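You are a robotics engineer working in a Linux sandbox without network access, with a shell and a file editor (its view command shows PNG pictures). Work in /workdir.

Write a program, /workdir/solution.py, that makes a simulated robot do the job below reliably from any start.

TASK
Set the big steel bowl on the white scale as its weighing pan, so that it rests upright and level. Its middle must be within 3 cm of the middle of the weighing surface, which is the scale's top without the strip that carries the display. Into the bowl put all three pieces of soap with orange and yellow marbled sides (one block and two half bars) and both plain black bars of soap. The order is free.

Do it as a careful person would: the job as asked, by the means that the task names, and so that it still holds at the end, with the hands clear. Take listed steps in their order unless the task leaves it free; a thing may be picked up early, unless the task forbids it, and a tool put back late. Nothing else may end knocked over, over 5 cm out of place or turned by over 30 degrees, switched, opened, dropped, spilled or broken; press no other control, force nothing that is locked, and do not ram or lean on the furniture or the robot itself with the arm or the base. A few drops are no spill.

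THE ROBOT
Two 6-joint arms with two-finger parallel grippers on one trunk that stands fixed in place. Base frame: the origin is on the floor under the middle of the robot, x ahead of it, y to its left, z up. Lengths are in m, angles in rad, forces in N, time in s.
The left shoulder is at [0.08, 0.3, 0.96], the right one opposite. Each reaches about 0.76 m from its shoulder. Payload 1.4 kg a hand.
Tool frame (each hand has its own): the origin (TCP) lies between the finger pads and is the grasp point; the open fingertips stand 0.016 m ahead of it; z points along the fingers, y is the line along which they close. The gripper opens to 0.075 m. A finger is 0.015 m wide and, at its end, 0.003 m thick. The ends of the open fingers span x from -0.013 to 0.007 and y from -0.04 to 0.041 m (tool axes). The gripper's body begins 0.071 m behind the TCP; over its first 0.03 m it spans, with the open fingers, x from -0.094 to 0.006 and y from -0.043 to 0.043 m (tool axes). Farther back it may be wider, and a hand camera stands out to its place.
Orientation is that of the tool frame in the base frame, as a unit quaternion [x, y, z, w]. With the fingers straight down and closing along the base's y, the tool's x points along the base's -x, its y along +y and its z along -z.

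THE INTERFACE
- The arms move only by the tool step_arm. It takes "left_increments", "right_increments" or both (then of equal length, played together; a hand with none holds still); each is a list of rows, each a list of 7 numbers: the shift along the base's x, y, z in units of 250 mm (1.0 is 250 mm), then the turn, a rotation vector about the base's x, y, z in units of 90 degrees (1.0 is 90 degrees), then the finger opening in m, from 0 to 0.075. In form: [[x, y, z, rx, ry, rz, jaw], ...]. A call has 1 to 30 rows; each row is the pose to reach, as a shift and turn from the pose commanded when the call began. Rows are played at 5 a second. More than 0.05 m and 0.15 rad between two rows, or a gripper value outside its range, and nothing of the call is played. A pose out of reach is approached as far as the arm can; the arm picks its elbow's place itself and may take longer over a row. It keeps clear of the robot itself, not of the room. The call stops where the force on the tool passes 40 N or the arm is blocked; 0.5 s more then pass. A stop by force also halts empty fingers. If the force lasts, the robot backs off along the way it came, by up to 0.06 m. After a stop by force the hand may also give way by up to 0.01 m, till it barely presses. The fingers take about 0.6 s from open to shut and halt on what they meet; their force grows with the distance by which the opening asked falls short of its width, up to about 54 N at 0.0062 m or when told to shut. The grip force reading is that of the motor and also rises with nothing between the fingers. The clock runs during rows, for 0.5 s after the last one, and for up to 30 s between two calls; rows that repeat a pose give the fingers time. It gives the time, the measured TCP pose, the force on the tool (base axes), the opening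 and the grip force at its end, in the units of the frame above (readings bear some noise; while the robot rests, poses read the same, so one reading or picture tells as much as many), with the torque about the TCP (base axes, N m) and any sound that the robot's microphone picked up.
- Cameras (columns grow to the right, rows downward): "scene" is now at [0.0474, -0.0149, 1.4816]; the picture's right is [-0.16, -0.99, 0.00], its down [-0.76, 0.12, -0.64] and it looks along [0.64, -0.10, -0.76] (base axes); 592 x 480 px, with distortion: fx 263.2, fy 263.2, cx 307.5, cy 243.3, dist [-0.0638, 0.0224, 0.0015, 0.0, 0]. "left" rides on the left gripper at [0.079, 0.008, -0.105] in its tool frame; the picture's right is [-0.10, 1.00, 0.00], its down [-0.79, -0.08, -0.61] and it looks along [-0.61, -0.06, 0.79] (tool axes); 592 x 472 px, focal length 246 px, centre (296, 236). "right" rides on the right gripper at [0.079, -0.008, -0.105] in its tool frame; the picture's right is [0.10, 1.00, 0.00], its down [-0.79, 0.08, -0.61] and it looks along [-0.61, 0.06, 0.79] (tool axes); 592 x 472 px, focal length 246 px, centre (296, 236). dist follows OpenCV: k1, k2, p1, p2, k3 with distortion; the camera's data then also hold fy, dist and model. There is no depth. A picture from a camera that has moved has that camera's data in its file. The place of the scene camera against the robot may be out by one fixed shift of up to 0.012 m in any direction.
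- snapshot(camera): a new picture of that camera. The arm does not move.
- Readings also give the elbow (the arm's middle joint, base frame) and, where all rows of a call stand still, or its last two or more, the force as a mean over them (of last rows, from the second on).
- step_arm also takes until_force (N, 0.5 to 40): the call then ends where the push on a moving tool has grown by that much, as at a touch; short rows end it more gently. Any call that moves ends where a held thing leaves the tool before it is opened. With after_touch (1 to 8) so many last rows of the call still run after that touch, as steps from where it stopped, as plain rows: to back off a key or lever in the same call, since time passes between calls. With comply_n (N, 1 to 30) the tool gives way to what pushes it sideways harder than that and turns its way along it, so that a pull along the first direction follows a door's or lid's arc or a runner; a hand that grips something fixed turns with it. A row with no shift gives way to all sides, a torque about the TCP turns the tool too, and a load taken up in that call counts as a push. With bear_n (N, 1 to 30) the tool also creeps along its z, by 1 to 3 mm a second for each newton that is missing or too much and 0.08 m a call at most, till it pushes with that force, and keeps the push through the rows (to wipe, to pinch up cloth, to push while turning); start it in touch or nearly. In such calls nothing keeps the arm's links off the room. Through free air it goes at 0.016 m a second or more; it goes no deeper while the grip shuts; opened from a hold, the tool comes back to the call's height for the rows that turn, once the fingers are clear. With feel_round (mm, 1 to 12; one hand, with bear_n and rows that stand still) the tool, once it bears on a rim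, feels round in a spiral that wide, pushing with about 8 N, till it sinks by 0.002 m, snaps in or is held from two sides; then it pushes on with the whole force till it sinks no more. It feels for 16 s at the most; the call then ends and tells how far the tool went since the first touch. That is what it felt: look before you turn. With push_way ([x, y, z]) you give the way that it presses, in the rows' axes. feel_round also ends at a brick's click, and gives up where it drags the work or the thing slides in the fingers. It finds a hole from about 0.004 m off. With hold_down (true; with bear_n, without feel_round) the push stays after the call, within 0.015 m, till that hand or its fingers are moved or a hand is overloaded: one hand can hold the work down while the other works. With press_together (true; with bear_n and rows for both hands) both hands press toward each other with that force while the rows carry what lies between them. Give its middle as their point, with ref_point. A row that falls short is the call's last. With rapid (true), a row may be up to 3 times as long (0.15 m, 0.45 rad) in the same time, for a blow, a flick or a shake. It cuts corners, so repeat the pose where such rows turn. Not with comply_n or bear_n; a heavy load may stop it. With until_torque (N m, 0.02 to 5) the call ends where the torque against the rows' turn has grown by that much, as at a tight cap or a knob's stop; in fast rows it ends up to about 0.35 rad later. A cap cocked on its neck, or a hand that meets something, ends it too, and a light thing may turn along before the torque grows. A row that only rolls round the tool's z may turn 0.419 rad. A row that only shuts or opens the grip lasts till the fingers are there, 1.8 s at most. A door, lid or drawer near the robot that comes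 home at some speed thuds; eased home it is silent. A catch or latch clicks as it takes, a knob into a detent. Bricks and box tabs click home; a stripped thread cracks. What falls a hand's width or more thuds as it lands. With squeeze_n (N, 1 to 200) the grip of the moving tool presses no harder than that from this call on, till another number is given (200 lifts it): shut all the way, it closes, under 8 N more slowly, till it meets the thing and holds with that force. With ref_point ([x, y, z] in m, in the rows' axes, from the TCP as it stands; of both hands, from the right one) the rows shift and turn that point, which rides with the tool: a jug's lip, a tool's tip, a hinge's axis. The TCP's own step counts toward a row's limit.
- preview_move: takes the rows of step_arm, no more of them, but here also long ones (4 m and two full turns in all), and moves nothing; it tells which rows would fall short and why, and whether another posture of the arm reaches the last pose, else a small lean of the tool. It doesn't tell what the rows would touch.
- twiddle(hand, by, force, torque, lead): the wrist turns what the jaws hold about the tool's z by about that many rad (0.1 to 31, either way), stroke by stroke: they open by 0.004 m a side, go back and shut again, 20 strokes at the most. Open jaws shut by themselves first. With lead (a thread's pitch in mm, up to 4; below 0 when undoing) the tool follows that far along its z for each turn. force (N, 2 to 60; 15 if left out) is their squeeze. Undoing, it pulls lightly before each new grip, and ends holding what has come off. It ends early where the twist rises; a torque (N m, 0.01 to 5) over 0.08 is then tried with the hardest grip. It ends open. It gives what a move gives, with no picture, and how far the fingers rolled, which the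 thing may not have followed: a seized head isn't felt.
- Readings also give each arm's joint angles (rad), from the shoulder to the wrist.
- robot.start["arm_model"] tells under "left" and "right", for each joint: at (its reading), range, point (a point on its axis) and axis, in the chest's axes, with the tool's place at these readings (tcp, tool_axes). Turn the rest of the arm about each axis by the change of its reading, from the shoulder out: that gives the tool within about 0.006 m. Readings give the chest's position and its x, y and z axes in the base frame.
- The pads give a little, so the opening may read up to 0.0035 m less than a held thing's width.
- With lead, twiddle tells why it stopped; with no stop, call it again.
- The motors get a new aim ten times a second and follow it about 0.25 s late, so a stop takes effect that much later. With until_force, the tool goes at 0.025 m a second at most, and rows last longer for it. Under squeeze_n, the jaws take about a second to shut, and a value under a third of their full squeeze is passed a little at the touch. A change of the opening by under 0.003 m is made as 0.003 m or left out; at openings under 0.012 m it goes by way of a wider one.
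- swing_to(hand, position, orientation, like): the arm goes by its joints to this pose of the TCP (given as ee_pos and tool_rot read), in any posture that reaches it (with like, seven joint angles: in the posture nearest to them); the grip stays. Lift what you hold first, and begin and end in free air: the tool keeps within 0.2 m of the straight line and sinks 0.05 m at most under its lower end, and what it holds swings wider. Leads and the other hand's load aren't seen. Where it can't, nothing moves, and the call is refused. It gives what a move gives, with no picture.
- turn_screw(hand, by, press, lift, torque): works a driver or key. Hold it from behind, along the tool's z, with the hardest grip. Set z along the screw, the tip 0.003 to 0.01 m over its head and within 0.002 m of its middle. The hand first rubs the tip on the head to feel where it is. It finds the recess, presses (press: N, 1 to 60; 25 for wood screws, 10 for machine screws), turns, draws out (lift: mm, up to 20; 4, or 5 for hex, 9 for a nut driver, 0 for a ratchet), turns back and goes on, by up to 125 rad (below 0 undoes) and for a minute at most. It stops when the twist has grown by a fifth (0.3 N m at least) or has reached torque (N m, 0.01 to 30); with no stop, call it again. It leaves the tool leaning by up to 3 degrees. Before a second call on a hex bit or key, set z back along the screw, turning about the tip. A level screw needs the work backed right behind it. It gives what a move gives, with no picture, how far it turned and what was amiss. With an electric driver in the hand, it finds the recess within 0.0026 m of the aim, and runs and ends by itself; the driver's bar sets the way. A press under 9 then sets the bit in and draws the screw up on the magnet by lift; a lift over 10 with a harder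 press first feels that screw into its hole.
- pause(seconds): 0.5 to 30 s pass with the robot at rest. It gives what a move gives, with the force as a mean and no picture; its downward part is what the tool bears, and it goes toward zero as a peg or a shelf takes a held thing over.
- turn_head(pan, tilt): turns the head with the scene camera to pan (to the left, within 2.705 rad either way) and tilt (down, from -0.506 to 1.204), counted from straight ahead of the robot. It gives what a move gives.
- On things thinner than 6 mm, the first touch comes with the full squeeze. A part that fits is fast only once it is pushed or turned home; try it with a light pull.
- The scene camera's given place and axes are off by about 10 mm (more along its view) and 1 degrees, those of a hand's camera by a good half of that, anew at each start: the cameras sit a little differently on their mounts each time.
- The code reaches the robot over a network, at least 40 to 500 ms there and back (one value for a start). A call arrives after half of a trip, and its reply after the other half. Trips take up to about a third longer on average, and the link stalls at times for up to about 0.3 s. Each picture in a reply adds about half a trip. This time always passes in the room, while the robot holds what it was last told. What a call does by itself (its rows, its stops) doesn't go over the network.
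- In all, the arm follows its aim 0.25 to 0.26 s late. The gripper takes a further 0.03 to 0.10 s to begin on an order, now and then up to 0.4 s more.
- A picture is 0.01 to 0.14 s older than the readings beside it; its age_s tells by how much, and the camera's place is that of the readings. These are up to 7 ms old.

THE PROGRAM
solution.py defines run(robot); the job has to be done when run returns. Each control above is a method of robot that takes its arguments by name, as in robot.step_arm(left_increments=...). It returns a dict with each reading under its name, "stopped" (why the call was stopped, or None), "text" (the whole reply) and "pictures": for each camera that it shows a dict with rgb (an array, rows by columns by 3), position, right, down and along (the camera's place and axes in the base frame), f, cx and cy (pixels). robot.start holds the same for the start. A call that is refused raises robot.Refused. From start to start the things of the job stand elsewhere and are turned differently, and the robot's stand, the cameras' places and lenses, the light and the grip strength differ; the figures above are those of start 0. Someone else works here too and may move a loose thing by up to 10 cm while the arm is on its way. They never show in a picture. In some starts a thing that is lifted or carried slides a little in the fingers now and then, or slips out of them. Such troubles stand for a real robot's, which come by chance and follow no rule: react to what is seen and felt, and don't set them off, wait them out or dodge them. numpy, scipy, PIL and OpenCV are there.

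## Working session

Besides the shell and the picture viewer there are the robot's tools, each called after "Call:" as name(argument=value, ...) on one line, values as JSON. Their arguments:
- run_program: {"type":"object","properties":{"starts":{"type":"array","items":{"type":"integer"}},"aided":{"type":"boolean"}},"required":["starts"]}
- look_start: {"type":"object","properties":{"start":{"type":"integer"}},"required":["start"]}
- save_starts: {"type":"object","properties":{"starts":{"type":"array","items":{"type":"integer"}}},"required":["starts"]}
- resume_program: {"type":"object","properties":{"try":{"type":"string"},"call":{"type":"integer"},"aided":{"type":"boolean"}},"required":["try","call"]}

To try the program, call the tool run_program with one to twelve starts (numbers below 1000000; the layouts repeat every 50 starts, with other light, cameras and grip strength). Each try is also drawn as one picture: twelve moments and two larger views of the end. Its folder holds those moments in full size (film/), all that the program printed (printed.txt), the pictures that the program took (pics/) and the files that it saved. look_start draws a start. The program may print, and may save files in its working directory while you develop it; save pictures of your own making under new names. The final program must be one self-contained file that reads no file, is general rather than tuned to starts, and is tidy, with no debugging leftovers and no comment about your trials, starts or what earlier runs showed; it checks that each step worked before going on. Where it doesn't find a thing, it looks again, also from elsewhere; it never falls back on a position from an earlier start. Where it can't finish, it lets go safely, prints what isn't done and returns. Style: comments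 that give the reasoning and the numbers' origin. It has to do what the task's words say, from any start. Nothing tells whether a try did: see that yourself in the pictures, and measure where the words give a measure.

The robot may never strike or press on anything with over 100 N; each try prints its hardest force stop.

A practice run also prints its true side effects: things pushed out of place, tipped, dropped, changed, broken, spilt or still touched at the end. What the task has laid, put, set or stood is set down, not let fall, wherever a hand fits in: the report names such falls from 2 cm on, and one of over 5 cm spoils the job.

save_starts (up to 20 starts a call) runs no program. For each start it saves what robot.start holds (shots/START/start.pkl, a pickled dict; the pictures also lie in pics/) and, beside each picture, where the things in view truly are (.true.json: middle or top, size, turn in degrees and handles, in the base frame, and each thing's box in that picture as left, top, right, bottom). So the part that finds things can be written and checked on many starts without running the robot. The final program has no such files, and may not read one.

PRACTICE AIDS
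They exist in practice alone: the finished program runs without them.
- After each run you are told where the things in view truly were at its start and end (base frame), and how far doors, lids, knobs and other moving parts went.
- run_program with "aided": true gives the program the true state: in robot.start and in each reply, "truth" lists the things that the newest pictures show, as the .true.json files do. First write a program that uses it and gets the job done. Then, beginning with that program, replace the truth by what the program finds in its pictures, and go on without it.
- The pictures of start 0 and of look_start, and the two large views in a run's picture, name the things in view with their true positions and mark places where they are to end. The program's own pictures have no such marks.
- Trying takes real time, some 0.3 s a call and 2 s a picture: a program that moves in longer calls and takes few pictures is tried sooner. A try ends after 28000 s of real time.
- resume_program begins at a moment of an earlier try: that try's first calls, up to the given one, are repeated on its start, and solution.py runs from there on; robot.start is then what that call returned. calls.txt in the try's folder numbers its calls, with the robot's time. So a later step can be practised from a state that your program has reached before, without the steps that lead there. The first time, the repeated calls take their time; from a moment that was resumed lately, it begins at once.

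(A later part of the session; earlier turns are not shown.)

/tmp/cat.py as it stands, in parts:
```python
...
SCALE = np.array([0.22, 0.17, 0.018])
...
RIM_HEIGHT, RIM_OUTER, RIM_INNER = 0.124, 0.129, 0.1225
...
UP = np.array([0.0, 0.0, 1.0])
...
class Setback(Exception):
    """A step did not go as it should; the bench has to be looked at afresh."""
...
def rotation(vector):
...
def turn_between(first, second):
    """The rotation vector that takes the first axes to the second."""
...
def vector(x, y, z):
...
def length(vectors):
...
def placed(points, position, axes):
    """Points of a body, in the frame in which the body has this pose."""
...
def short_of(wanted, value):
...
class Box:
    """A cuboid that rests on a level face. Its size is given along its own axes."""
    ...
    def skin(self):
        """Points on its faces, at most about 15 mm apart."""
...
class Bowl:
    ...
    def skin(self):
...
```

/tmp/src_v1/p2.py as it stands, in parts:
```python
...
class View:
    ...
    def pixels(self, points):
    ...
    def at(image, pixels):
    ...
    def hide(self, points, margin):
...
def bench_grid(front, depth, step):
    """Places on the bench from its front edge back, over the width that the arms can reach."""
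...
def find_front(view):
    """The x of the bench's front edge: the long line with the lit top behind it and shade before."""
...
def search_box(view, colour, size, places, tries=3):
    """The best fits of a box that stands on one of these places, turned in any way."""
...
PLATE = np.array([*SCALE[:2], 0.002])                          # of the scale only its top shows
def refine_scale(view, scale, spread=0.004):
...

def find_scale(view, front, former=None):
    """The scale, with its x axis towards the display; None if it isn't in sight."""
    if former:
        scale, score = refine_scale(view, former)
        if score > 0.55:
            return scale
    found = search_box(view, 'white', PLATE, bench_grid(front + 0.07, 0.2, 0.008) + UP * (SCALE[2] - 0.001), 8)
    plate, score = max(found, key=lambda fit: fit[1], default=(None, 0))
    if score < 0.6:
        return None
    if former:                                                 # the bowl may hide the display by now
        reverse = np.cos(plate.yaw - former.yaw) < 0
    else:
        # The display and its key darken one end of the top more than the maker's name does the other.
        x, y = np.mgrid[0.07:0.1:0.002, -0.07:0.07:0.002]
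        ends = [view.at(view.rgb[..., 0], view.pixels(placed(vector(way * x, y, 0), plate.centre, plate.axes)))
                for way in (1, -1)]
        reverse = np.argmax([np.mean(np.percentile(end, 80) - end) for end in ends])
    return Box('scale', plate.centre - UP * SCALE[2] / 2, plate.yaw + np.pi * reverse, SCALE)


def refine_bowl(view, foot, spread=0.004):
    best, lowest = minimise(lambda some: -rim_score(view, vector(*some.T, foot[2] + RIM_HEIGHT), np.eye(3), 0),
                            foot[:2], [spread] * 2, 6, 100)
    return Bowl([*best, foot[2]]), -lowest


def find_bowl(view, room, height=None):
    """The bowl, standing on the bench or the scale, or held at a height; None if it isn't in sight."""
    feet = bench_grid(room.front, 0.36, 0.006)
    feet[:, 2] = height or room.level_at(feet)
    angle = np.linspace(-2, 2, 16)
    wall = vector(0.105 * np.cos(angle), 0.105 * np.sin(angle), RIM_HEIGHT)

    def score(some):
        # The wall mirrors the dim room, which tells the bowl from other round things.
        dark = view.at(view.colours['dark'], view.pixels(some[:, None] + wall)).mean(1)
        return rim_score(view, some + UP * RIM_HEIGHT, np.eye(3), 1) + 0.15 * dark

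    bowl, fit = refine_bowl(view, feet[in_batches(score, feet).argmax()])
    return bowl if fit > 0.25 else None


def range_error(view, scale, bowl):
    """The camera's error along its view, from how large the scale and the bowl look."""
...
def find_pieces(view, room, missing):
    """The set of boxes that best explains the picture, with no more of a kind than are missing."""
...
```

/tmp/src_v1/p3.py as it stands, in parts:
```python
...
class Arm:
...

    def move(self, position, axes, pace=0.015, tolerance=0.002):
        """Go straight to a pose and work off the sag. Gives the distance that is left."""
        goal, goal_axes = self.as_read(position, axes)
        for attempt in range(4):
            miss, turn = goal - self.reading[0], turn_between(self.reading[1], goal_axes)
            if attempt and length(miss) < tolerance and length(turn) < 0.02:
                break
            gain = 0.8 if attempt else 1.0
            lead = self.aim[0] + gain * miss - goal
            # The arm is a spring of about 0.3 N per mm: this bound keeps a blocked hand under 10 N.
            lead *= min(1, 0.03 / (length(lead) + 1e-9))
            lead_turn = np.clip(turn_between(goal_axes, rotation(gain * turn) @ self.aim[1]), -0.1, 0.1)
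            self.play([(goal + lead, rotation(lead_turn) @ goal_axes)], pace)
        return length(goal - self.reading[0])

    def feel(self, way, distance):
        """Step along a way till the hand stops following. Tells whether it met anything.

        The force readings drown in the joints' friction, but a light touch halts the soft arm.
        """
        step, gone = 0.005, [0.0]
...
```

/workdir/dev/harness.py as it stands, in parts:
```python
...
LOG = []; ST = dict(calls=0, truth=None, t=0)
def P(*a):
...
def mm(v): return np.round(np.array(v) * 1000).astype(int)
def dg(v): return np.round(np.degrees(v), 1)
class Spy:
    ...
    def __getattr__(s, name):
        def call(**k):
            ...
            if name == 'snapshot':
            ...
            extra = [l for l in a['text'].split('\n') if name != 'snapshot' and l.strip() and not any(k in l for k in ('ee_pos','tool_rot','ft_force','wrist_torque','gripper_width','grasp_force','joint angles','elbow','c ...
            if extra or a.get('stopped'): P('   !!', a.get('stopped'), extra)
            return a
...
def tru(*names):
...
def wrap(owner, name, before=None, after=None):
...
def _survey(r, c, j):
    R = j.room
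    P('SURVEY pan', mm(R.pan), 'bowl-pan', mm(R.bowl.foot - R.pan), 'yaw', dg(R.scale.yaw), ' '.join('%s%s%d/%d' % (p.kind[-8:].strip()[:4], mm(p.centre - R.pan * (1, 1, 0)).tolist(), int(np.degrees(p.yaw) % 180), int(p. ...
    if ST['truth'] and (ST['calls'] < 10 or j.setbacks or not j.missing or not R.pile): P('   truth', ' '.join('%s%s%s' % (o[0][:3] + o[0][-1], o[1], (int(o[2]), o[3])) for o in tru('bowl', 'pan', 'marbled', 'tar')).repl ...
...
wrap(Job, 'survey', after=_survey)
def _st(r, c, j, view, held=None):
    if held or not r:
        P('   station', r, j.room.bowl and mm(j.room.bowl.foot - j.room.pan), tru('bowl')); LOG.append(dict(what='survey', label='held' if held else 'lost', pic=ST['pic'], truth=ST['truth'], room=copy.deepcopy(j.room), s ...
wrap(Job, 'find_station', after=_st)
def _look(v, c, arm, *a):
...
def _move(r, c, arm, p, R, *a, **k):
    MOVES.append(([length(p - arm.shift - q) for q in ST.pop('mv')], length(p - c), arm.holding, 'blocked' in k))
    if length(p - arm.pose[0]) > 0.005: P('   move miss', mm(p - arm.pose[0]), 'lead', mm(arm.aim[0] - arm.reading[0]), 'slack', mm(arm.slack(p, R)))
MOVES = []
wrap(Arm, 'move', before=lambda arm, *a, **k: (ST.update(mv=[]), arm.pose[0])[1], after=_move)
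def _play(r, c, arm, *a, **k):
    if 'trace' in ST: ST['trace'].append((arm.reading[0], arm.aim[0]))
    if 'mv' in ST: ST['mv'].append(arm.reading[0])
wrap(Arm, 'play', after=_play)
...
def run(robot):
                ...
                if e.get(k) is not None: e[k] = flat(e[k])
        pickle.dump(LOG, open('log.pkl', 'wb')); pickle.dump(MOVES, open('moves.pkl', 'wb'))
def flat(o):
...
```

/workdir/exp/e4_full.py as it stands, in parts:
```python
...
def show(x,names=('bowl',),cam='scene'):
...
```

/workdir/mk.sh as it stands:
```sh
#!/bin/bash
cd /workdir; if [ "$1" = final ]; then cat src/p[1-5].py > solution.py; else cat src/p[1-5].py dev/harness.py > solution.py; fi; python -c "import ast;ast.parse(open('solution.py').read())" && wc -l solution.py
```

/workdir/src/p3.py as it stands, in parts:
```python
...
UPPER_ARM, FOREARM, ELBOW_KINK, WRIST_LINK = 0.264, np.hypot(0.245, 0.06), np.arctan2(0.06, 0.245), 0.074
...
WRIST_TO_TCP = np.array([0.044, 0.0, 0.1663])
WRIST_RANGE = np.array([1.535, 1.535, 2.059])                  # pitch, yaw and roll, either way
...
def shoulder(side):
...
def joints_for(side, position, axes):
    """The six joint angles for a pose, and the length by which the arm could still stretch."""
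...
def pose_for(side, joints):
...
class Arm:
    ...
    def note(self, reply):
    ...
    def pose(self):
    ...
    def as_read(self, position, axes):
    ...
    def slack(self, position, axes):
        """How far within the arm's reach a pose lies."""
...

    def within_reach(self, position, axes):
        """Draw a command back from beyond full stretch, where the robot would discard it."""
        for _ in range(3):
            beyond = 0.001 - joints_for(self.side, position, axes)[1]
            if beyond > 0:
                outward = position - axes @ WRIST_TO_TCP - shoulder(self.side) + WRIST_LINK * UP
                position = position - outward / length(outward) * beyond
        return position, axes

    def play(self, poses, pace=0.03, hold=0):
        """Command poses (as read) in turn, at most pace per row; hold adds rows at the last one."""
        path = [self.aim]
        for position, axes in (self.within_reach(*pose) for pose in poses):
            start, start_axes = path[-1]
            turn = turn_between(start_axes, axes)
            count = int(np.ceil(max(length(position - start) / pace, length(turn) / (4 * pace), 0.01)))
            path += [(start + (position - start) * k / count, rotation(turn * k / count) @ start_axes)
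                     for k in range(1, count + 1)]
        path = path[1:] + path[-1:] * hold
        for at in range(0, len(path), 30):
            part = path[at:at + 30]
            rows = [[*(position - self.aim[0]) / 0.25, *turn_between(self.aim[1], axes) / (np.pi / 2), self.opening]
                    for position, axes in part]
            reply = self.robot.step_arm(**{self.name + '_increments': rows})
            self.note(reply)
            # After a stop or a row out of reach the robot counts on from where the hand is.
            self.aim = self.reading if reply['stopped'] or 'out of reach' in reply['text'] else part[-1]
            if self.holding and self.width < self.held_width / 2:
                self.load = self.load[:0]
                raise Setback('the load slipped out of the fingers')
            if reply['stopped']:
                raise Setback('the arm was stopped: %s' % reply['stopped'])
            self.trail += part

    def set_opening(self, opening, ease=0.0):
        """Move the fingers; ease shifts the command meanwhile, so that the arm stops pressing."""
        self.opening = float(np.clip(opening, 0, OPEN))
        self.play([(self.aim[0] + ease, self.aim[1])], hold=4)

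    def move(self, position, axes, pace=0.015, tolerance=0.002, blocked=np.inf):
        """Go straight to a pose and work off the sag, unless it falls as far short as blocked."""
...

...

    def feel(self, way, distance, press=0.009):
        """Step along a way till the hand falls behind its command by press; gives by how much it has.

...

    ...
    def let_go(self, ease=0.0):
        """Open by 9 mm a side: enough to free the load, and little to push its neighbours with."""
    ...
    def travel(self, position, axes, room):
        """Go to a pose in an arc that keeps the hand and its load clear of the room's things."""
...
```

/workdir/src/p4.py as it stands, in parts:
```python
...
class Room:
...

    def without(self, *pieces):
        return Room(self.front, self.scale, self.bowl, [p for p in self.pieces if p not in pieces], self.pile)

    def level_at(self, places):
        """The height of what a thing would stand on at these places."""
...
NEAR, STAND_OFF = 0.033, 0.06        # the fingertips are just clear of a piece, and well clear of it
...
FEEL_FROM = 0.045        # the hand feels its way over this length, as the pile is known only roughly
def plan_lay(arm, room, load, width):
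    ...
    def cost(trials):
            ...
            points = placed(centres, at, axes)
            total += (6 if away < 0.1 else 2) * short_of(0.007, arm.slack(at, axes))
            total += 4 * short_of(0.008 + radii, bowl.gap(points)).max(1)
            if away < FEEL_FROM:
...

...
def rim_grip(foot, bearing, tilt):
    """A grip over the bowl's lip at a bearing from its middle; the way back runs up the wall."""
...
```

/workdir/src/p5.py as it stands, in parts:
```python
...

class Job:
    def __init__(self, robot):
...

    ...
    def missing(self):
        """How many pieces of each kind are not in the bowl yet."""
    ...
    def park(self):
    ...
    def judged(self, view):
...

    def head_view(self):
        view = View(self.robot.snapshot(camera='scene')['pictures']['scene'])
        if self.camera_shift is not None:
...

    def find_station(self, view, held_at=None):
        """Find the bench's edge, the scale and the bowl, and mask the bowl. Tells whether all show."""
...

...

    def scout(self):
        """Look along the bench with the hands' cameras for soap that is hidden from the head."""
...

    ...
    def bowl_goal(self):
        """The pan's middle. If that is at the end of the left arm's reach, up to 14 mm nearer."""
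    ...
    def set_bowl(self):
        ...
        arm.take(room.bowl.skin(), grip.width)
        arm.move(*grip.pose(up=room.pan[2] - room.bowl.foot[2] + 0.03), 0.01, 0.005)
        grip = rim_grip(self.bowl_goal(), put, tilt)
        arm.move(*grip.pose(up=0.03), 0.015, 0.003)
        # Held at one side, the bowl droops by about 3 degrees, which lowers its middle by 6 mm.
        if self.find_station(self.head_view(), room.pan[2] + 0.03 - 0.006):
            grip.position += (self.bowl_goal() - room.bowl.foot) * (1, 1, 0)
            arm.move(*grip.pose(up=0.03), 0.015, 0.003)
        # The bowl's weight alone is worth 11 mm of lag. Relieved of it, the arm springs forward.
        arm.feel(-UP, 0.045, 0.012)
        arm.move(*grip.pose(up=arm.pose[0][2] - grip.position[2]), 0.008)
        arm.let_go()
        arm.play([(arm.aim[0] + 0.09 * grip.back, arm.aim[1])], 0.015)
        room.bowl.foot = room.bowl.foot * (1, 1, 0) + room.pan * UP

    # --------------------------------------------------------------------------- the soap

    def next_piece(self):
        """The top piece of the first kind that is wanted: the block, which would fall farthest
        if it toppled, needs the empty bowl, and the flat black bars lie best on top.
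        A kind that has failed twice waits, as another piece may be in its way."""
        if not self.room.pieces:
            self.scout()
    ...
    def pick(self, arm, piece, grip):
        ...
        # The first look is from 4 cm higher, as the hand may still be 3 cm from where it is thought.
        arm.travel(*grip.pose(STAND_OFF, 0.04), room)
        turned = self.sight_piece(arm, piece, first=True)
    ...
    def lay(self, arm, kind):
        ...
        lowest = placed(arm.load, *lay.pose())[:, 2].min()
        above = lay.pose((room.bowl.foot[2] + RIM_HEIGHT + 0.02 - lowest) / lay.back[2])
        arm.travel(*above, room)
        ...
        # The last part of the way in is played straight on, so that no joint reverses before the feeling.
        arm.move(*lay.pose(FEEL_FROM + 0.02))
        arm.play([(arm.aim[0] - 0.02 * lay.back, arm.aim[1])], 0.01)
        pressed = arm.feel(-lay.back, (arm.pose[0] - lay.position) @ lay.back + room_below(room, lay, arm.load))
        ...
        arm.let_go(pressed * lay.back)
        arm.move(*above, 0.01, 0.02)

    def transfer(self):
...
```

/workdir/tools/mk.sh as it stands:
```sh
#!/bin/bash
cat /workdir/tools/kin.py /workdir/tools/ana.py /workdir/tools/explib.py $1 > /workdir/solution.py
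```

```bash
cd /workdir && cat > /tmp/ed.py <<'EOF'
def sub(f,a,b):
    f='/workdir/'+f;s=open(f).read();assert s.count(a)==1,(f,a,s.count(a));open(f,'w').write(s.replace(a,b))
def between(f,a,b,new):
    f='/workdir/'+f;s=open(f).read();assert s.count(a)==1,(f,a,s.count(a));i=s.index(a);j=s.index(b,i) if b else len(s);open(f,'w').write(s[:i]+new+s[j:])
EOF
python - <<'EOF'
exec(open('/tmp/ed.py').read())
f='src/p3.py'
between(f,"    def within_reach(","    def set_opening(",'''    def within_reach(self, position, axes):
        """The nearest command (as read) that the joints allow: the robot ends a call at any other."""
        joints, spare = joints_for(self.side, position, axes)
        if spare < 0.003:
            outward = position - axes @ WRIST_TO_TCP - shoulder(self.side) + WRIST_LINK * UP
            joints, _ = joints_for(self.side, position - outward / length(outward) * (0.003 - spare), axes)
        joints[3:] = np.clip(joints[3:], 0.01 - WRIST_RANGE, WRIST_RANGE - 0.01)
        return pose_for(self.side, joints)

    def eased(self, position, axes):
        """A pose to look from. High and far out, the wrist can't point the fingers as steeply down."""
        sideways = np.cross(position - shoulder(self.side), UP)
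        choices = rotation(np.linspace(0, 0.5, 26)[:, None] * sideways / length(sideways)) @ axes
        return position, choices[np.minimum(self.slack(position, choices), 0.008).argmax()]

    def play(self, poses, pace=0.03, hold=0):
        """Command poses (as read) in turn, at most pace per row; hold adds rows at the last one."""
        path = [self.aim]
        for position, axes in (self.within_reach(*pose) for pose in poses):
            start, start_axes = path[-1]
            turn = turn_between(start_axes, axes)
            count = int(np.ceil(max(length(position - start) / pace, length(turn) / (4 * pace), 0.01)))
            path += [(start + (position - start) * k / count, rotation(turn * k / count) @ start_axes)
                     for k in range(1, count + 1)]
        path = path[1:] + path[-1:] * hold
        while path:
            part, path = path[:30], path[30:]
            rows = [[*(position - self.aim[0]) / 0.25, *turn_between(self.aim[1], axes) / (np.pi / 2), self.opening]
                    for position, axes in part]
            reply = self.robot.step_arm(**{self.name + '_increments': rows})
            self.note(reply)
            # After a stop or a row out of reach the robot counts on from where the hand is.
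            short = 'out of reach' in reply['text']
            self.aim = self.reading if reply['stopped'] or short else part[-1]
            if self.holding and self.width < self.held_width / 2:
                self.load = self.load[:0]
                raise Setback('the load slipped out of the fingers')
            if reply['stopped']:
                raise Setback('the arm was stopped: %s' % reply['stopped'])
            done = 1 + np.argmin([length(pose[0] - self.aim[0]) for pose in part]) if short else len(part)
            self.trail += part[:done]
            if short and part[done:] + path:
                return self.play(part[done:] + path, pace)

''')
between(f,"    def move(","    def feel(",'''    def move(self, position, axes, pace=0.015, tolerance=0.002):
        """Go straight to a pose and work off the sag and the friction, which are up to 2 cm."""
        goal, goal_axes = self.as_read(position, axes)
        for attempt in range(5):
            miss, turn = goal - self.reading[0], turn_between(self.reading[1], goal_axes)
            if attempt and length(miss) < tolerance * (1 + attempt / 4) and length(turn) < 0.025:
                break
            gain = 0.8 if attempt else 1.0
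            # The arm is a spring of about 0.3 N per mm: these bounds keep a blocked hand near 10 N.
            lead = np.clip(self.aim[0] + gain * miss - goal, -0.022, (0.025, 0.022, 0.06))
            lead_turn = np.clip(turn_between(goal_axes, rotation(gain * turn) @ self.aim[1]), -0.12, 0.12)
            self.play([(goal + lead, rotation(lead_turn) @ goal_axes)], pace)

    def approach(self, position, axes):
        """Move in between things, and go no farther if the hand doesn't get there."""
        self.move(position, axes, 0.01)
        if length(position - self.pose[0]) > 0.007:
            raise Setback("something is in the hand's way")

''')
f='src/p2.py'
between(f,"def find_scale(","def refine_bowl(",'''def find_scale(view, front):
    """The scale, with its x axis towards the display; None if it isn't in sight."""
    found = search_box(view, 'white', PLATE, bench_grid(front + 0.07, 0.2, 0.008) + UP * (SCALE[2] - 0.001), 8)
    plate, score = max(found, key=lambda fit: fit[1], default=(None, 0))
    if score < 0.6:
        return None
    # The display and its key darken one end of the top more than the maker's name does the other.
    x, y = np.mgrid[0.07:0.1:0.002, -0.07:0.07:0.002]
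    ends = [view.at(view.rgb[..., 0], view.pixels(placed(vector(way * x, y, 0), plate.centre, plate.axes)))
            for way in (1, -1)]
    reverse = np.argmax([np.mean(np.percentile(end, 80) - end) for end in ends])
    return Box('scale', plate.centre - UP * SCALE[2] / 2, plate.yaw + np.pi * reverse, SCALE)


''')
sub(f,'''def find_bowl(view, room, height=None):
    """The bowl, standing on the bench or the scale, or held at a height; None if it isn't in sight."""''','''def find_bowl(view, room):
    """The bowl, standing on the bench or the scale; None if it isn't in sight."""''')
sub(f,"height or room.level_at(feet)","room.level_at(feet)")
f='src/p4.py'
sub(f,'''    def without(self, *pieces):''','''    def put_bowl(self, bowl):
        """The bowl is here now, and the pile has come with it."""
        for piece in self.pile:
            piece.centre += bowl.foot - self.bowl.foot
        self.bowl = bowl

    def without(self, *pieces):''')
sub(f,"            total += (6 if away < 0.1 else 2) * short_of(0.007, arm.slack(at, axes))\n","            total += (6 if away < 0.05 else 1) * short_of(0.008, arm.slack(at, axes))\n")
f='src/p5.py'
between(f,"    def find_station(","    def scout(",'''    def find_station(self, view):
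        """Find the bench's edge, the scale and the bowl. Tells whether all of them show."""
        room = self.room
        room.front = room.front or find_front(view)
        if room.front is None:
            return False
        self.judged(view)
        room.scale = room.scale or find_scale(view, room.front)
        bowl = room.scale and find_bowl(view, room)
        if not bowl:
            return False
        if self.camera_shift is None:
            self.camera_shift = range_error(view, room.scale, bowl)
            view.position = view.position + self.camera_shift
            room.front, room.scale = find_front(view), refine_scale(view, room.scale)[0]
            bowl = refine_bowl(view, bowl.foot, 0.008)[0]
        elif length(bowl.foot - room.pan) > 0.15 and refine_scale(view, room.scale)[1] < 0.5:
            room.scale = None                                  # it is uncovered, but not in its place
            return False
        room.put_bowl(bowl)
        return True

    def survey(self):
        """Look over the bench with the hands out of the way, turning the head till everything shows."""
        self.park()
        sightings = []
        for pan, tilt in HEAD_POSES:
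            view = self.head_view(pan, tilt)
            if sightings or self.find_station(view):
                self.judged(view).hide(self.room.bowl.skin(), 2)
                sightings.append(find_pieces(view, self.room, self.missing))
                if len(sightings[-1]) == sum(self.missing.values()):
                    break
        if not sightings:
            raise Setback('the scale and the bowl are not in sight')
        self.room.pieces = max(sightings, key=len)

''')
sub(f,'''    def head_view(self):
''','''    def head_view(self, pan, tilt):
        self.robot.turn_head(pan=pan, tilt=tilt)
''')
sub(f,"class Job:","HEAD_POSES = ((0, 0.9), (0.3, 0.8), (-0.3, 0.8), (0, 1.1))     # pan and tilt\n\n\nclass Job:")
between(f,"        arm.move(*grip.pose(up=room.pan[2]","    # --------------------------------------------------------------------------- the soap",'''        arm.move(*grip.pose(up=room.pan[2] - room.bowl.foot[2] + 0.03), 0.01, 0.005)
        grip = rim_grip(self.bowl_goal(), put, tilt)
        for _ in range(3):
            arm.move(*grip.pose(up=0.025), 0.015, 0.003)
            # The bowl's weight alone is worth 11 mm of lag. Relieved of it, the arm springs forward.
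            arm.feel(-UP, 0.045, 0.012)
            arm.move(*grip.pose(up=arm.pose[0][2] - grip.position[2]), 0.008)
            # Now that its height is known, the head camera can tell where the bowl is.
            room.put_bowl(Bowl(self.bowl_goal()))
            self.find_station(self.head_view(*HEAD_POSES[0]))
            miss = (self.bowl_goal() - room.bowl.foot) * (1, 1, 0)
            if length(miss) < 0.006:
                break
            arm.move(*grip.pose(up=0.025), 0.015, 0.01)
            grip.position += miss
        else:
            arm.feel(-UP, 0.045, 0.012)
        arm.let_go()
        arm.play([(arm.aim[0] + 0.09 * grip.back, arm.aim[1])], 0.015)

''')
sub(f,'''        for _ in range(3):
            arm.move(*grip.pose(up=0.025), 0.015, 0.003)''','''        for tries_left in (2, 1, 0):
            arm.move(*grip.pose(up=0.025), 0.015, 0.003)''')
sub(f,'''            if length(miss) < 0.006:
                break''','''            if length(miss) < 0.006 or not tries_left:
                break''')
sub(f,'''        else:
            arm.feel(-UP, 0.045, 0.012)
''','')
s=open('/workdir/'+f).read().replace("arm.travel(*grip.pose(STAND_OFF, 0.04), room)","arm.travel(*arm.eased(*grip.pose(STAND_OFF, 0.04)), room)");open('/workdir/'+f,'w').write(s)
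sub(f,"above = lay.pose((room.bowl.foot[2] + RIM_HEIGHT + 0.02 - lowest) / lay.back[2])","above = arm.eased(*lay.pose((room.bowl.foot[2] + RIM_HEIGHT + 0.02 - lowest) / lay.back[2]))")
sub(f,"arm.move(*lay.pose(FEEL_FROM + 0.02))\n        arm.play([(arm.aim[0] - 0.02 * lay.back, arm.aim[1])], 0.01)","arm.move(*lay.pose(FEEL_FROM + 0.015))\n        arm.play([(arm.aim[0] - 0.015 * lay.back, arm.aim[1])], 0.01)")
sub(f,"        arm.move(*above, 0.01, 0.02)\n","        arm.move(*lay.pose(FEEL_FROM), 0.01, 0.02)\n        arm.move(*above, 0.015, 0.02)\n")
f='dev/harness.py'
between(f,"def _st(","wrap(Job, 'find_station'",'''def _st(r, c, j, view):
    if j.right.holding or not r:
        P('   station', r, j.room.bowl and j.room.scale and mm(j.room.bowl.foot - j.room.pan), 'goal', j.room.scale and mm(j.bowl_goal() - j.room.pan), tru('bowl')); LOG.append(dict(what='survey', label='held' if r else 'lost', pic=ST['pic'], truth=ST['truth'], room=copy.deepcopy(j.room), shift=j.camera_shift, call=ST['calls']))
''')
sub(f,"arm.holding, 'blocked' in k))","arm.holding, a[:1] == (0.01,) and len(a) == 1))")
sub(f,"    if 'mv' in ST:","    PLAYS.append((arm.side, joints_for(arm.side, *arm.aim)[0], joints_for(arm.side, *arm.reading)[0], arm.holding, 'trace' in ST, ST['calls'], arm.aim[0] - arm.reading[0]))\n    if 'mv' in ST:")
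sub(f,"MOVES = []","MOVES = []; PLAYS = []")
sub(f,"pickle.dump(MOVES,","pickle.dump((MOVES, PLAYS),")
sub(f,"if extra or a.get('stopped'): P('   !!', a.get('stopped'), extra)","if extra or a.get('stopped'): P('   !!', a.get('stopped'), [l.split('can: ')[-1] for l in extra])")
sub(f,"P('SURVEY pan', mm(R.pan), 'bowl-pan', mm(R.bowl.foot - R.pan), 'yaw', dg(R.scale.yaw), ","P('SURVEY', *(['pan', mm(R.pan), 'yaw', dg(R.scale.yaw), 'front', mm(R.front - R.pan[0])] if ST['calls'] < 10 else []), 'bowl', mm(R.bowl.foot - R.pan), ")
EOF
./mk.sh; cat > tools/dbg.sh <<'EOF'
#!/bin/bash
# usage: dbg.sh RUNGLOB [regex]
for d in /workdir/runs/$1; do echo "== ${d##*/}"; grep -E "${2:-.}" $d/debug.txt | sed -E 's/\|[0-9]+\]/]/; s/ +/ /g; s/\[ /[/g; s/, /,/g' | cut -c1-${3:-200}; done
EOF
chmod +x tools/dbg.sh; tools/dbg.sh "015_start[59]" "LAY|feel|peek rel|SETB|station"
```

```text
1382 solution.py
== 015_start5
[37] station True [-7 -5 24] [('steel mixing b',[508,-89,963],-90.0,3)]
[50] feel 14 lags 6 5 5 6 8 9 13 16 20 side [6 5 0]
[52] peek release ('ste',[519,-82,942],-91.0,2)
[54] peek released ('ste',[520,-83,940],-91.0,0)
[72] LAY p[-38 32 54] head -40 tilt 33 bank -0 mid [-18 14 43] back [-0.248 0.206 0.947] cost 0.050
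[95] feel 0 lags 2 1 0 2 1 1 2 1 2 2 0 2 2 side [-1 1 0] above plan -9 range 17
[96] peek release ('mar',[-19,15,38],-101.0,74) believed [-17 11 35] bowl ([520,-83,940],-91.0,0)
[98] peek released ('mar',[0,2,23],-125.0,90)
[120] LAY p[-40 29 69] head -36 tilt 38 bank -0 mid [-20 14 68] back [-0.229 0.165 0.959] cost 0.068
[143] feel 12 lags -1 -1 -2 -2 0 0 -1 -1 -1 -1 -2 -2 2 7 10 side [6 -4 2] above plan -17 range 21
[144] peek release ('mar',[-21,9,61],164.0,2) believed [-11 5 55] bowl ([520,-83,940],-91.0,0)
[146] peek released ('mar',[-20,10,57],163.0,1)
[172] LAY p[-4 64 65] head -44 tilt 33 bank 13 mid [15 47 57] back [-0.174 0.086 0.981] cost 0.065
[197] feel 10 lags 1 2 5 6 7 8 7 9 10 13 side [4 -3 1] above plan -7 range 2
[198] peek release ('mar',[5,50,57],153.0,16) believed [17 45 50] bowl ([520,-83,940],-91.0,0)
[200] peek released ('mar',[8,48,41],161.0,31)
[229] LAY p[4 50 96] head -41 tilt 40 bank -0 mid [20 30 87] back [-0.334 0.285 0.898] cost 0.087
[249] feel 10 lags 2 2 2 4 2 2 0 1 0 4 3 5 8 10 12 side [10 -5 5] above plan -17 range 25
[250] peek release ('tar',[34,24,78],-41.0,3) believed [35 19 78] bowl ([521,-82,940],-91.0,0)
[252] peek released ('tar',[35,20,62],-42.0,17)
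[271] LAY p[-37 1 95] head -50 tilt 40 bank 0 mid [-25 -22 87] back [-0.356 0.431 0.829] cost 0.087
[292] feel 10 lags 0 1 0 0 -1 -1 -1 -1 -1 2 4 7 10 side [6 -5 5] above plan -5 range 25
[293] peek release ('tar',[-17,-24,89],-53.0,2) believed [-17 -29 89] bowl ([521,-82,940],-91.0,0)
[295] peek released ('mar',[-21,12,57],159.0,1)
== 015_start9
[16] SETBACK something is in the hand's way ['set_bowl','approach'] [[250,496,1098],[545,-509,987]]
[25] SETBACK something is in the hand's way ['set_bowl','approach'] [[250,496,1098],[535,-503,985]]
[49] station True [6 5 24] [('steel mixing b',[562,-75,969],97.0,0)]
[59] feel 12 lags 0 0 1 0 2 3 8 12 side [2 2 0]
[62] peek release ('ste',[555,-82,941],97.0,0)
[64] peek released ('ste',[555,-82,940],97.0,0)
[86] LAY p[-27 31 67] head -50 tilt 41 bank 0 mid [-4 3 43] back [-0.321 0.378 0.868] cost 0.049
[108] feel 9 lags 0 2 1 1 0 -2 0 0 0 2 4 7 9 side [6 -7 5] above plan -8 range 10
[109] peek release ('mar',[1,3,42],87.0,58) believed [5 -7 42] bowl ([555,-82,940],97.0,0)
[111] peek released ('mar',[-3,0,20],38.0,90)
[131] LAY p[-45 18 73] head -31 tilt 39 bank -0 mid [-22 6 69] back [-0.276 0.168 0.946] cost 0.069
[159] feel 12 lags 2 4 5 7 9 10 10 10 10 11 10 11 11 10 11 13 17 side [5 -2 2] above plan -20 range 23
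[160] peek release ('mar',[-27,6,59],170.0,3) believed [-12 0 53] bowl ([555,-81,940],97.0,0)
[162] peek released ('mar',[-27,6,57],170.0,1)
[188] LAY p[-8 50 71] head -41 tilt 39 bank 3 mid [12 38 60] back [-0.249 0.191 0.949] cost 0.063
[219] feel 12 lags -1 1 4 4 5 5 4 4 5 4 6 5 8 11 14 side [7 -5 3] above plan -12 range 20
[220] peek release ('mar',[3,41,59],159.0,2) believed [23 29 52] bowl ([555,-81,940],97.0,0)
[222] peek released ('mar',[7,44,56],157.0,13)
[234] SETBACK something is in the hand's way ['transfer','pick','approach'] [[520,104,952],[253,-501,1106]]
[257] LAY p[-14 45 93] head -43 tilt 43 bank -0 mid [0 25 85] back [-0.382 0.353 0.854] cost 0.085
[280] feel 10 lags -3 -2 -1 -1 -1 -3 -5 -6 -4 -3 -2 -1 3 5 8 side [6 -2 3] above plan -6 range 44
[281] peek release ('tar',[15,21,88],-45.0,2) believed [14 17 89] bowl ([555,-81,940],97.0,0)
[283] peek released ('mar',[13,53,37],148.0,65)
[310] LAY p[-44 -5 97] head -56 tilt 43 bank 8 mid [-32 -27 89] back [-0.364 0.392 0.845] cost 0.092
[334] feel 10 lags 2 0 1 -1 -1 -2 0 -1 3 7 11 side [1 -1 1] above plan 1 range 18
[335] peek release ('tar',[-35,-19,90],-59.0,7) believed [-30 -28 91] bowl ([559,-83,940],97.0,0)
[337] peek released ('tar',[-31,-14,59],-58.0,9)
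```

Call:
run_program(starts=[10,0,2], aided=true)

```text
start 10: the program ran to its end; ended at 703 s after 385 calls; force stops 0; side effects: tar soap bar was let fall 4 cm into its place; picture: runs/016_start10/film.png
truly, at the start (base frame, m): steel mixing bowl middle [0.68, -0.497, 0.922], turned -86.0 degrees; kitchen scale pan top [0.612, -0.13, 0.878], turned 90.0 degrees; marbled soap half bar middle [0.546, 0.16, 0.916], turned -90.0 degrees; marbled soap half bar middle [0.545, 0.159, 0.879], turned -90.0 degrees; marbled soap bar middle [0.545, 0.328, 0.904], turned -137.0 degrees; tar soap bar middle [0.59, 0.017, 0.9], turned -90.0 degrees; tar soap bar middle [0.586, 0.011, 0.873], turned -90.0 degrees; clay soap bar middle [0.608, 0.314, 0.893], turned -90.0 degrees; clay soap bar middle [0.63, 0.314, 0.893], turned -90.0 degrees; plain soap bar middle [0.627, 0.191, 0.873], turned -90.0 degrees; plain soap bar middle [0.627, 0.19, 0.9], turned -90.0 degrees; rose soap bar middle [0.652, 0.315, 0.893], turned -90.0 degrees; plain soap bar middle [0.629, 0.173, 0.929], turned -90.0 degrees; rose soap bar middle [0.672, 0.314, 0.892], turned -90.0 degrees; rose soap bar middle [0.695, 0.314, 0.892], turned -90.0 degrees; sage soap bar middle [0.695, 0.21, 0.893], turned -90.0 degrees
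truly, at the end (base frame, m): steel mixing bowl middle [0.597, -0.12, 0.94], turned -26.0 degrees; kitchen scale pan top [0.612, -0.13, 0.878], turned 90.0 degrees; marbled soap half bar middle [0.583, -0.113, 0.939], turned 170.0 degrees; marbled soap half bar middle [0.631, -0.061, 0.927], turned 166.0 degrees; marbled soap bar middle [0.605, -0.122, 0.902], turned -30.0 degrees; tar soap bar middle [0.603, -0.089, 0.954], turned -28.0 degrees; tar soap bar middle [0.577, -0.167, 0.935], turned -32.0 degrees
truly, parts that move: press ram slides from 0 (shut) to 38 (open) mm: -0 at the start, -0 to -0 on the way, -0 at the end; press lever turns from 0 (shut) to 90 (open) degrees: -0 at the start, -0 to -0 on the way, -0 at the end; kitchen scale tare button slides from 0 (shut) to 2 (open) mm: -0 at the start, -0 to -0 on the way, -0 at the end
Looking again, because the bowl is not where it was seen.
Looking again, because the black bar is not where it was seen.
The bowl stands on the scale with all five pieces of soap in it.

start 0: the program ran to its end; ended at 510 s after 341 calls; force stops 0; side effects: none; picture: runs/016_start0/film.png
truly, at the start (base frame, m): steel mixing bowl middle [0.596, -0.368, 0.922], turned 3.0 degrees; kitchen scale pan top [0.612, -0.08, 0.878], turned 90.0 degrees; marbled soap half bar middle [0.546, 0.21, 0.916], turned -90.0 degrees; marbled soap half bar middle [0.545, 0.209, 0.879], turned -90.0 degrees; marbled soap bar middle [0.539, 0.356, 0.904], turned 81.0 degrees; tar soap bar middle [0.59, 0.067, 0.9], turned -90.0 degrees; tar soap bar middle [0.586, 0.061, 0.873], turned -90.0 degrees; clay soap bar middle [0.608, 0.364, 0.893], turned -90.0 degrees; plain soap bar middle [0.627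, 0.241, 0.873], turned -90.0 degrees; plain soap bar middle [0.627, 0.24, 0.9], turned -90.0 degrees; clay soap bar middle [0.63, 0.364, 0.893], turned -90.0 degrees; plain soap bar middle [0.629, 0.223, 0.929], turned -90.0 degrees; rose soap bar middle [0.652, 0.365, 0.893], turned -90.0 degrees; rose soap bar middle [0.672, 0.364, 0.892], turned -90.0 degrees; sage soap bar middle [0.695, 0.26, 0.893], turned -90.0 degrees; rose soap bar middle [0.695, 0.364, 0.892], turned -90.0 degrees
truly, at the end (base frame, m): steel mixing bowl middle [0.594, -0.085, 0.94], turned 22.0 degrees; marbled soap half bar middle [0.59, -0.083, 0.935], turned 168.0 degrees; marbled soap half bar middle [0.575, -0.112, 0.908], turned 169.0 degrees; marbled soap bar middle [0.603, -0.082, 0.901], turned -115.0 degrees; tar soap bar middle [0.62, -0.054, 0.927], turned -30.0 degrees; tar soap bar middle [0.599, -0.068, 0.972], turned -39.0 degrees; clay soap bar middle [0.608, 0.364, 0.893], turned -90.0 degrees
truly, parts that move: press ram slides from 0 (shut) to 38 (open) mm: -0 at the start, -0 to -0 on the way, -0 at the end; press lever turns from 0 (shut) to 90 (open) degrees: -0 at the start, -0 to -0 on the way, -0 at the end; kitchen scale tare button slides from 0 (shut) to 2 (open) mm: -0 at the start, -0 to -0 on the way, -0 at the end
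Looking again, because the bowl is not where it was seen.
Looking again, because something is in the hand's way.
The bowl stands on the scale with all five pieces of soap in it.

start 2: the program ran to its end; ended at 525 s after 321 calls; force stops 0; side effects: none; picture: runs/016_start2/film.png
truly, at the start (base frame, m): steel mixing bowl middle [0.64, -0.31, 0.922], turned -90.0 degrees; kitchen scale pan top [0.612, -0.08, 0.878], turned 90.0 degrees; marbled soap half bar middle [0.546, 0.21, 0.916], turned -90.0 degrees; marbled soap half bar middle [0.545, 0.209, 0.879], turned -90.0 degrees; marbled soap bar middle [0.528, 0.323, 0.904], turned -43.0 degrees; tar soap bar middle [0.59, 0.067, 0.9], turned -90.0 degrees; tar soap bar middle [0.586, 0.061, 0.873], turned -90.0 degrees; clay soap bar middle [0.608, 0.364, 0.893], turned -90.0 degrees; plain soap bar middle [0.627, 0.241, 0.873], turned -90.0 degrees; plain soap bar middle [0.627, 0.24, 0.9], turned -90.0 degrees; clay soap bar middle [0.63, 0.364, 0.893], turned -90.0 degrees; plain soap bar middle [0.629, 0.223, 0.929], turned -90.0 degrees; rose soap bar middle [0.652, 0.365, 0.893], turned -90.0 degrees; rose soap bar middle [0.672, 0.364, 0.892], turned -90.0 degrees; sage soap bar middle [0.695, 0.26, 0.893], turned -90.0 degrees; rose soap bar middle [0.695, 0.364, 0.892], turned -90.0 degrees
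truly, at the end (base frame, m): steel mixing bowl middle [0.601, -0.077, 0.94], turned -81.0 degrees; marbled soap half bar middle [0.593, -0.074, 0.943], turned 164.0 degrees; marbled soap half bar middle [0.616, -0.059, 0.904], turned 162.0 degrees; tar soap bar middle [0.573, -0.103, 0.927], turned -39.0 degrees; tar soap bar middle [0.621, -0.015, 0.933], turned -28.0 degrees; clay soap bar middle [0.608, 0.364, 0.893], turned -90.0 degrees
truly, parts that move: kitchen scale tare button slides from 0 (shut) to 2 (open) mm: -0 at the start, -0 to -0 on the way, -0 at the end; press lever turns from 0 (shut) to 90 (open) degrees: -0 at the start, -0 to -0 on the way, -0 at the end; press ram slides from 0 (shut) to 38 (open) mm: -0 at the start, -0 to -0 on the way, -0 at the end
Looking again, because the bowl is not where it was seen.
Looking again, because the marbled block is not where it was seen.
The bowl stands on the scale with all five pieces of soap in it.
```

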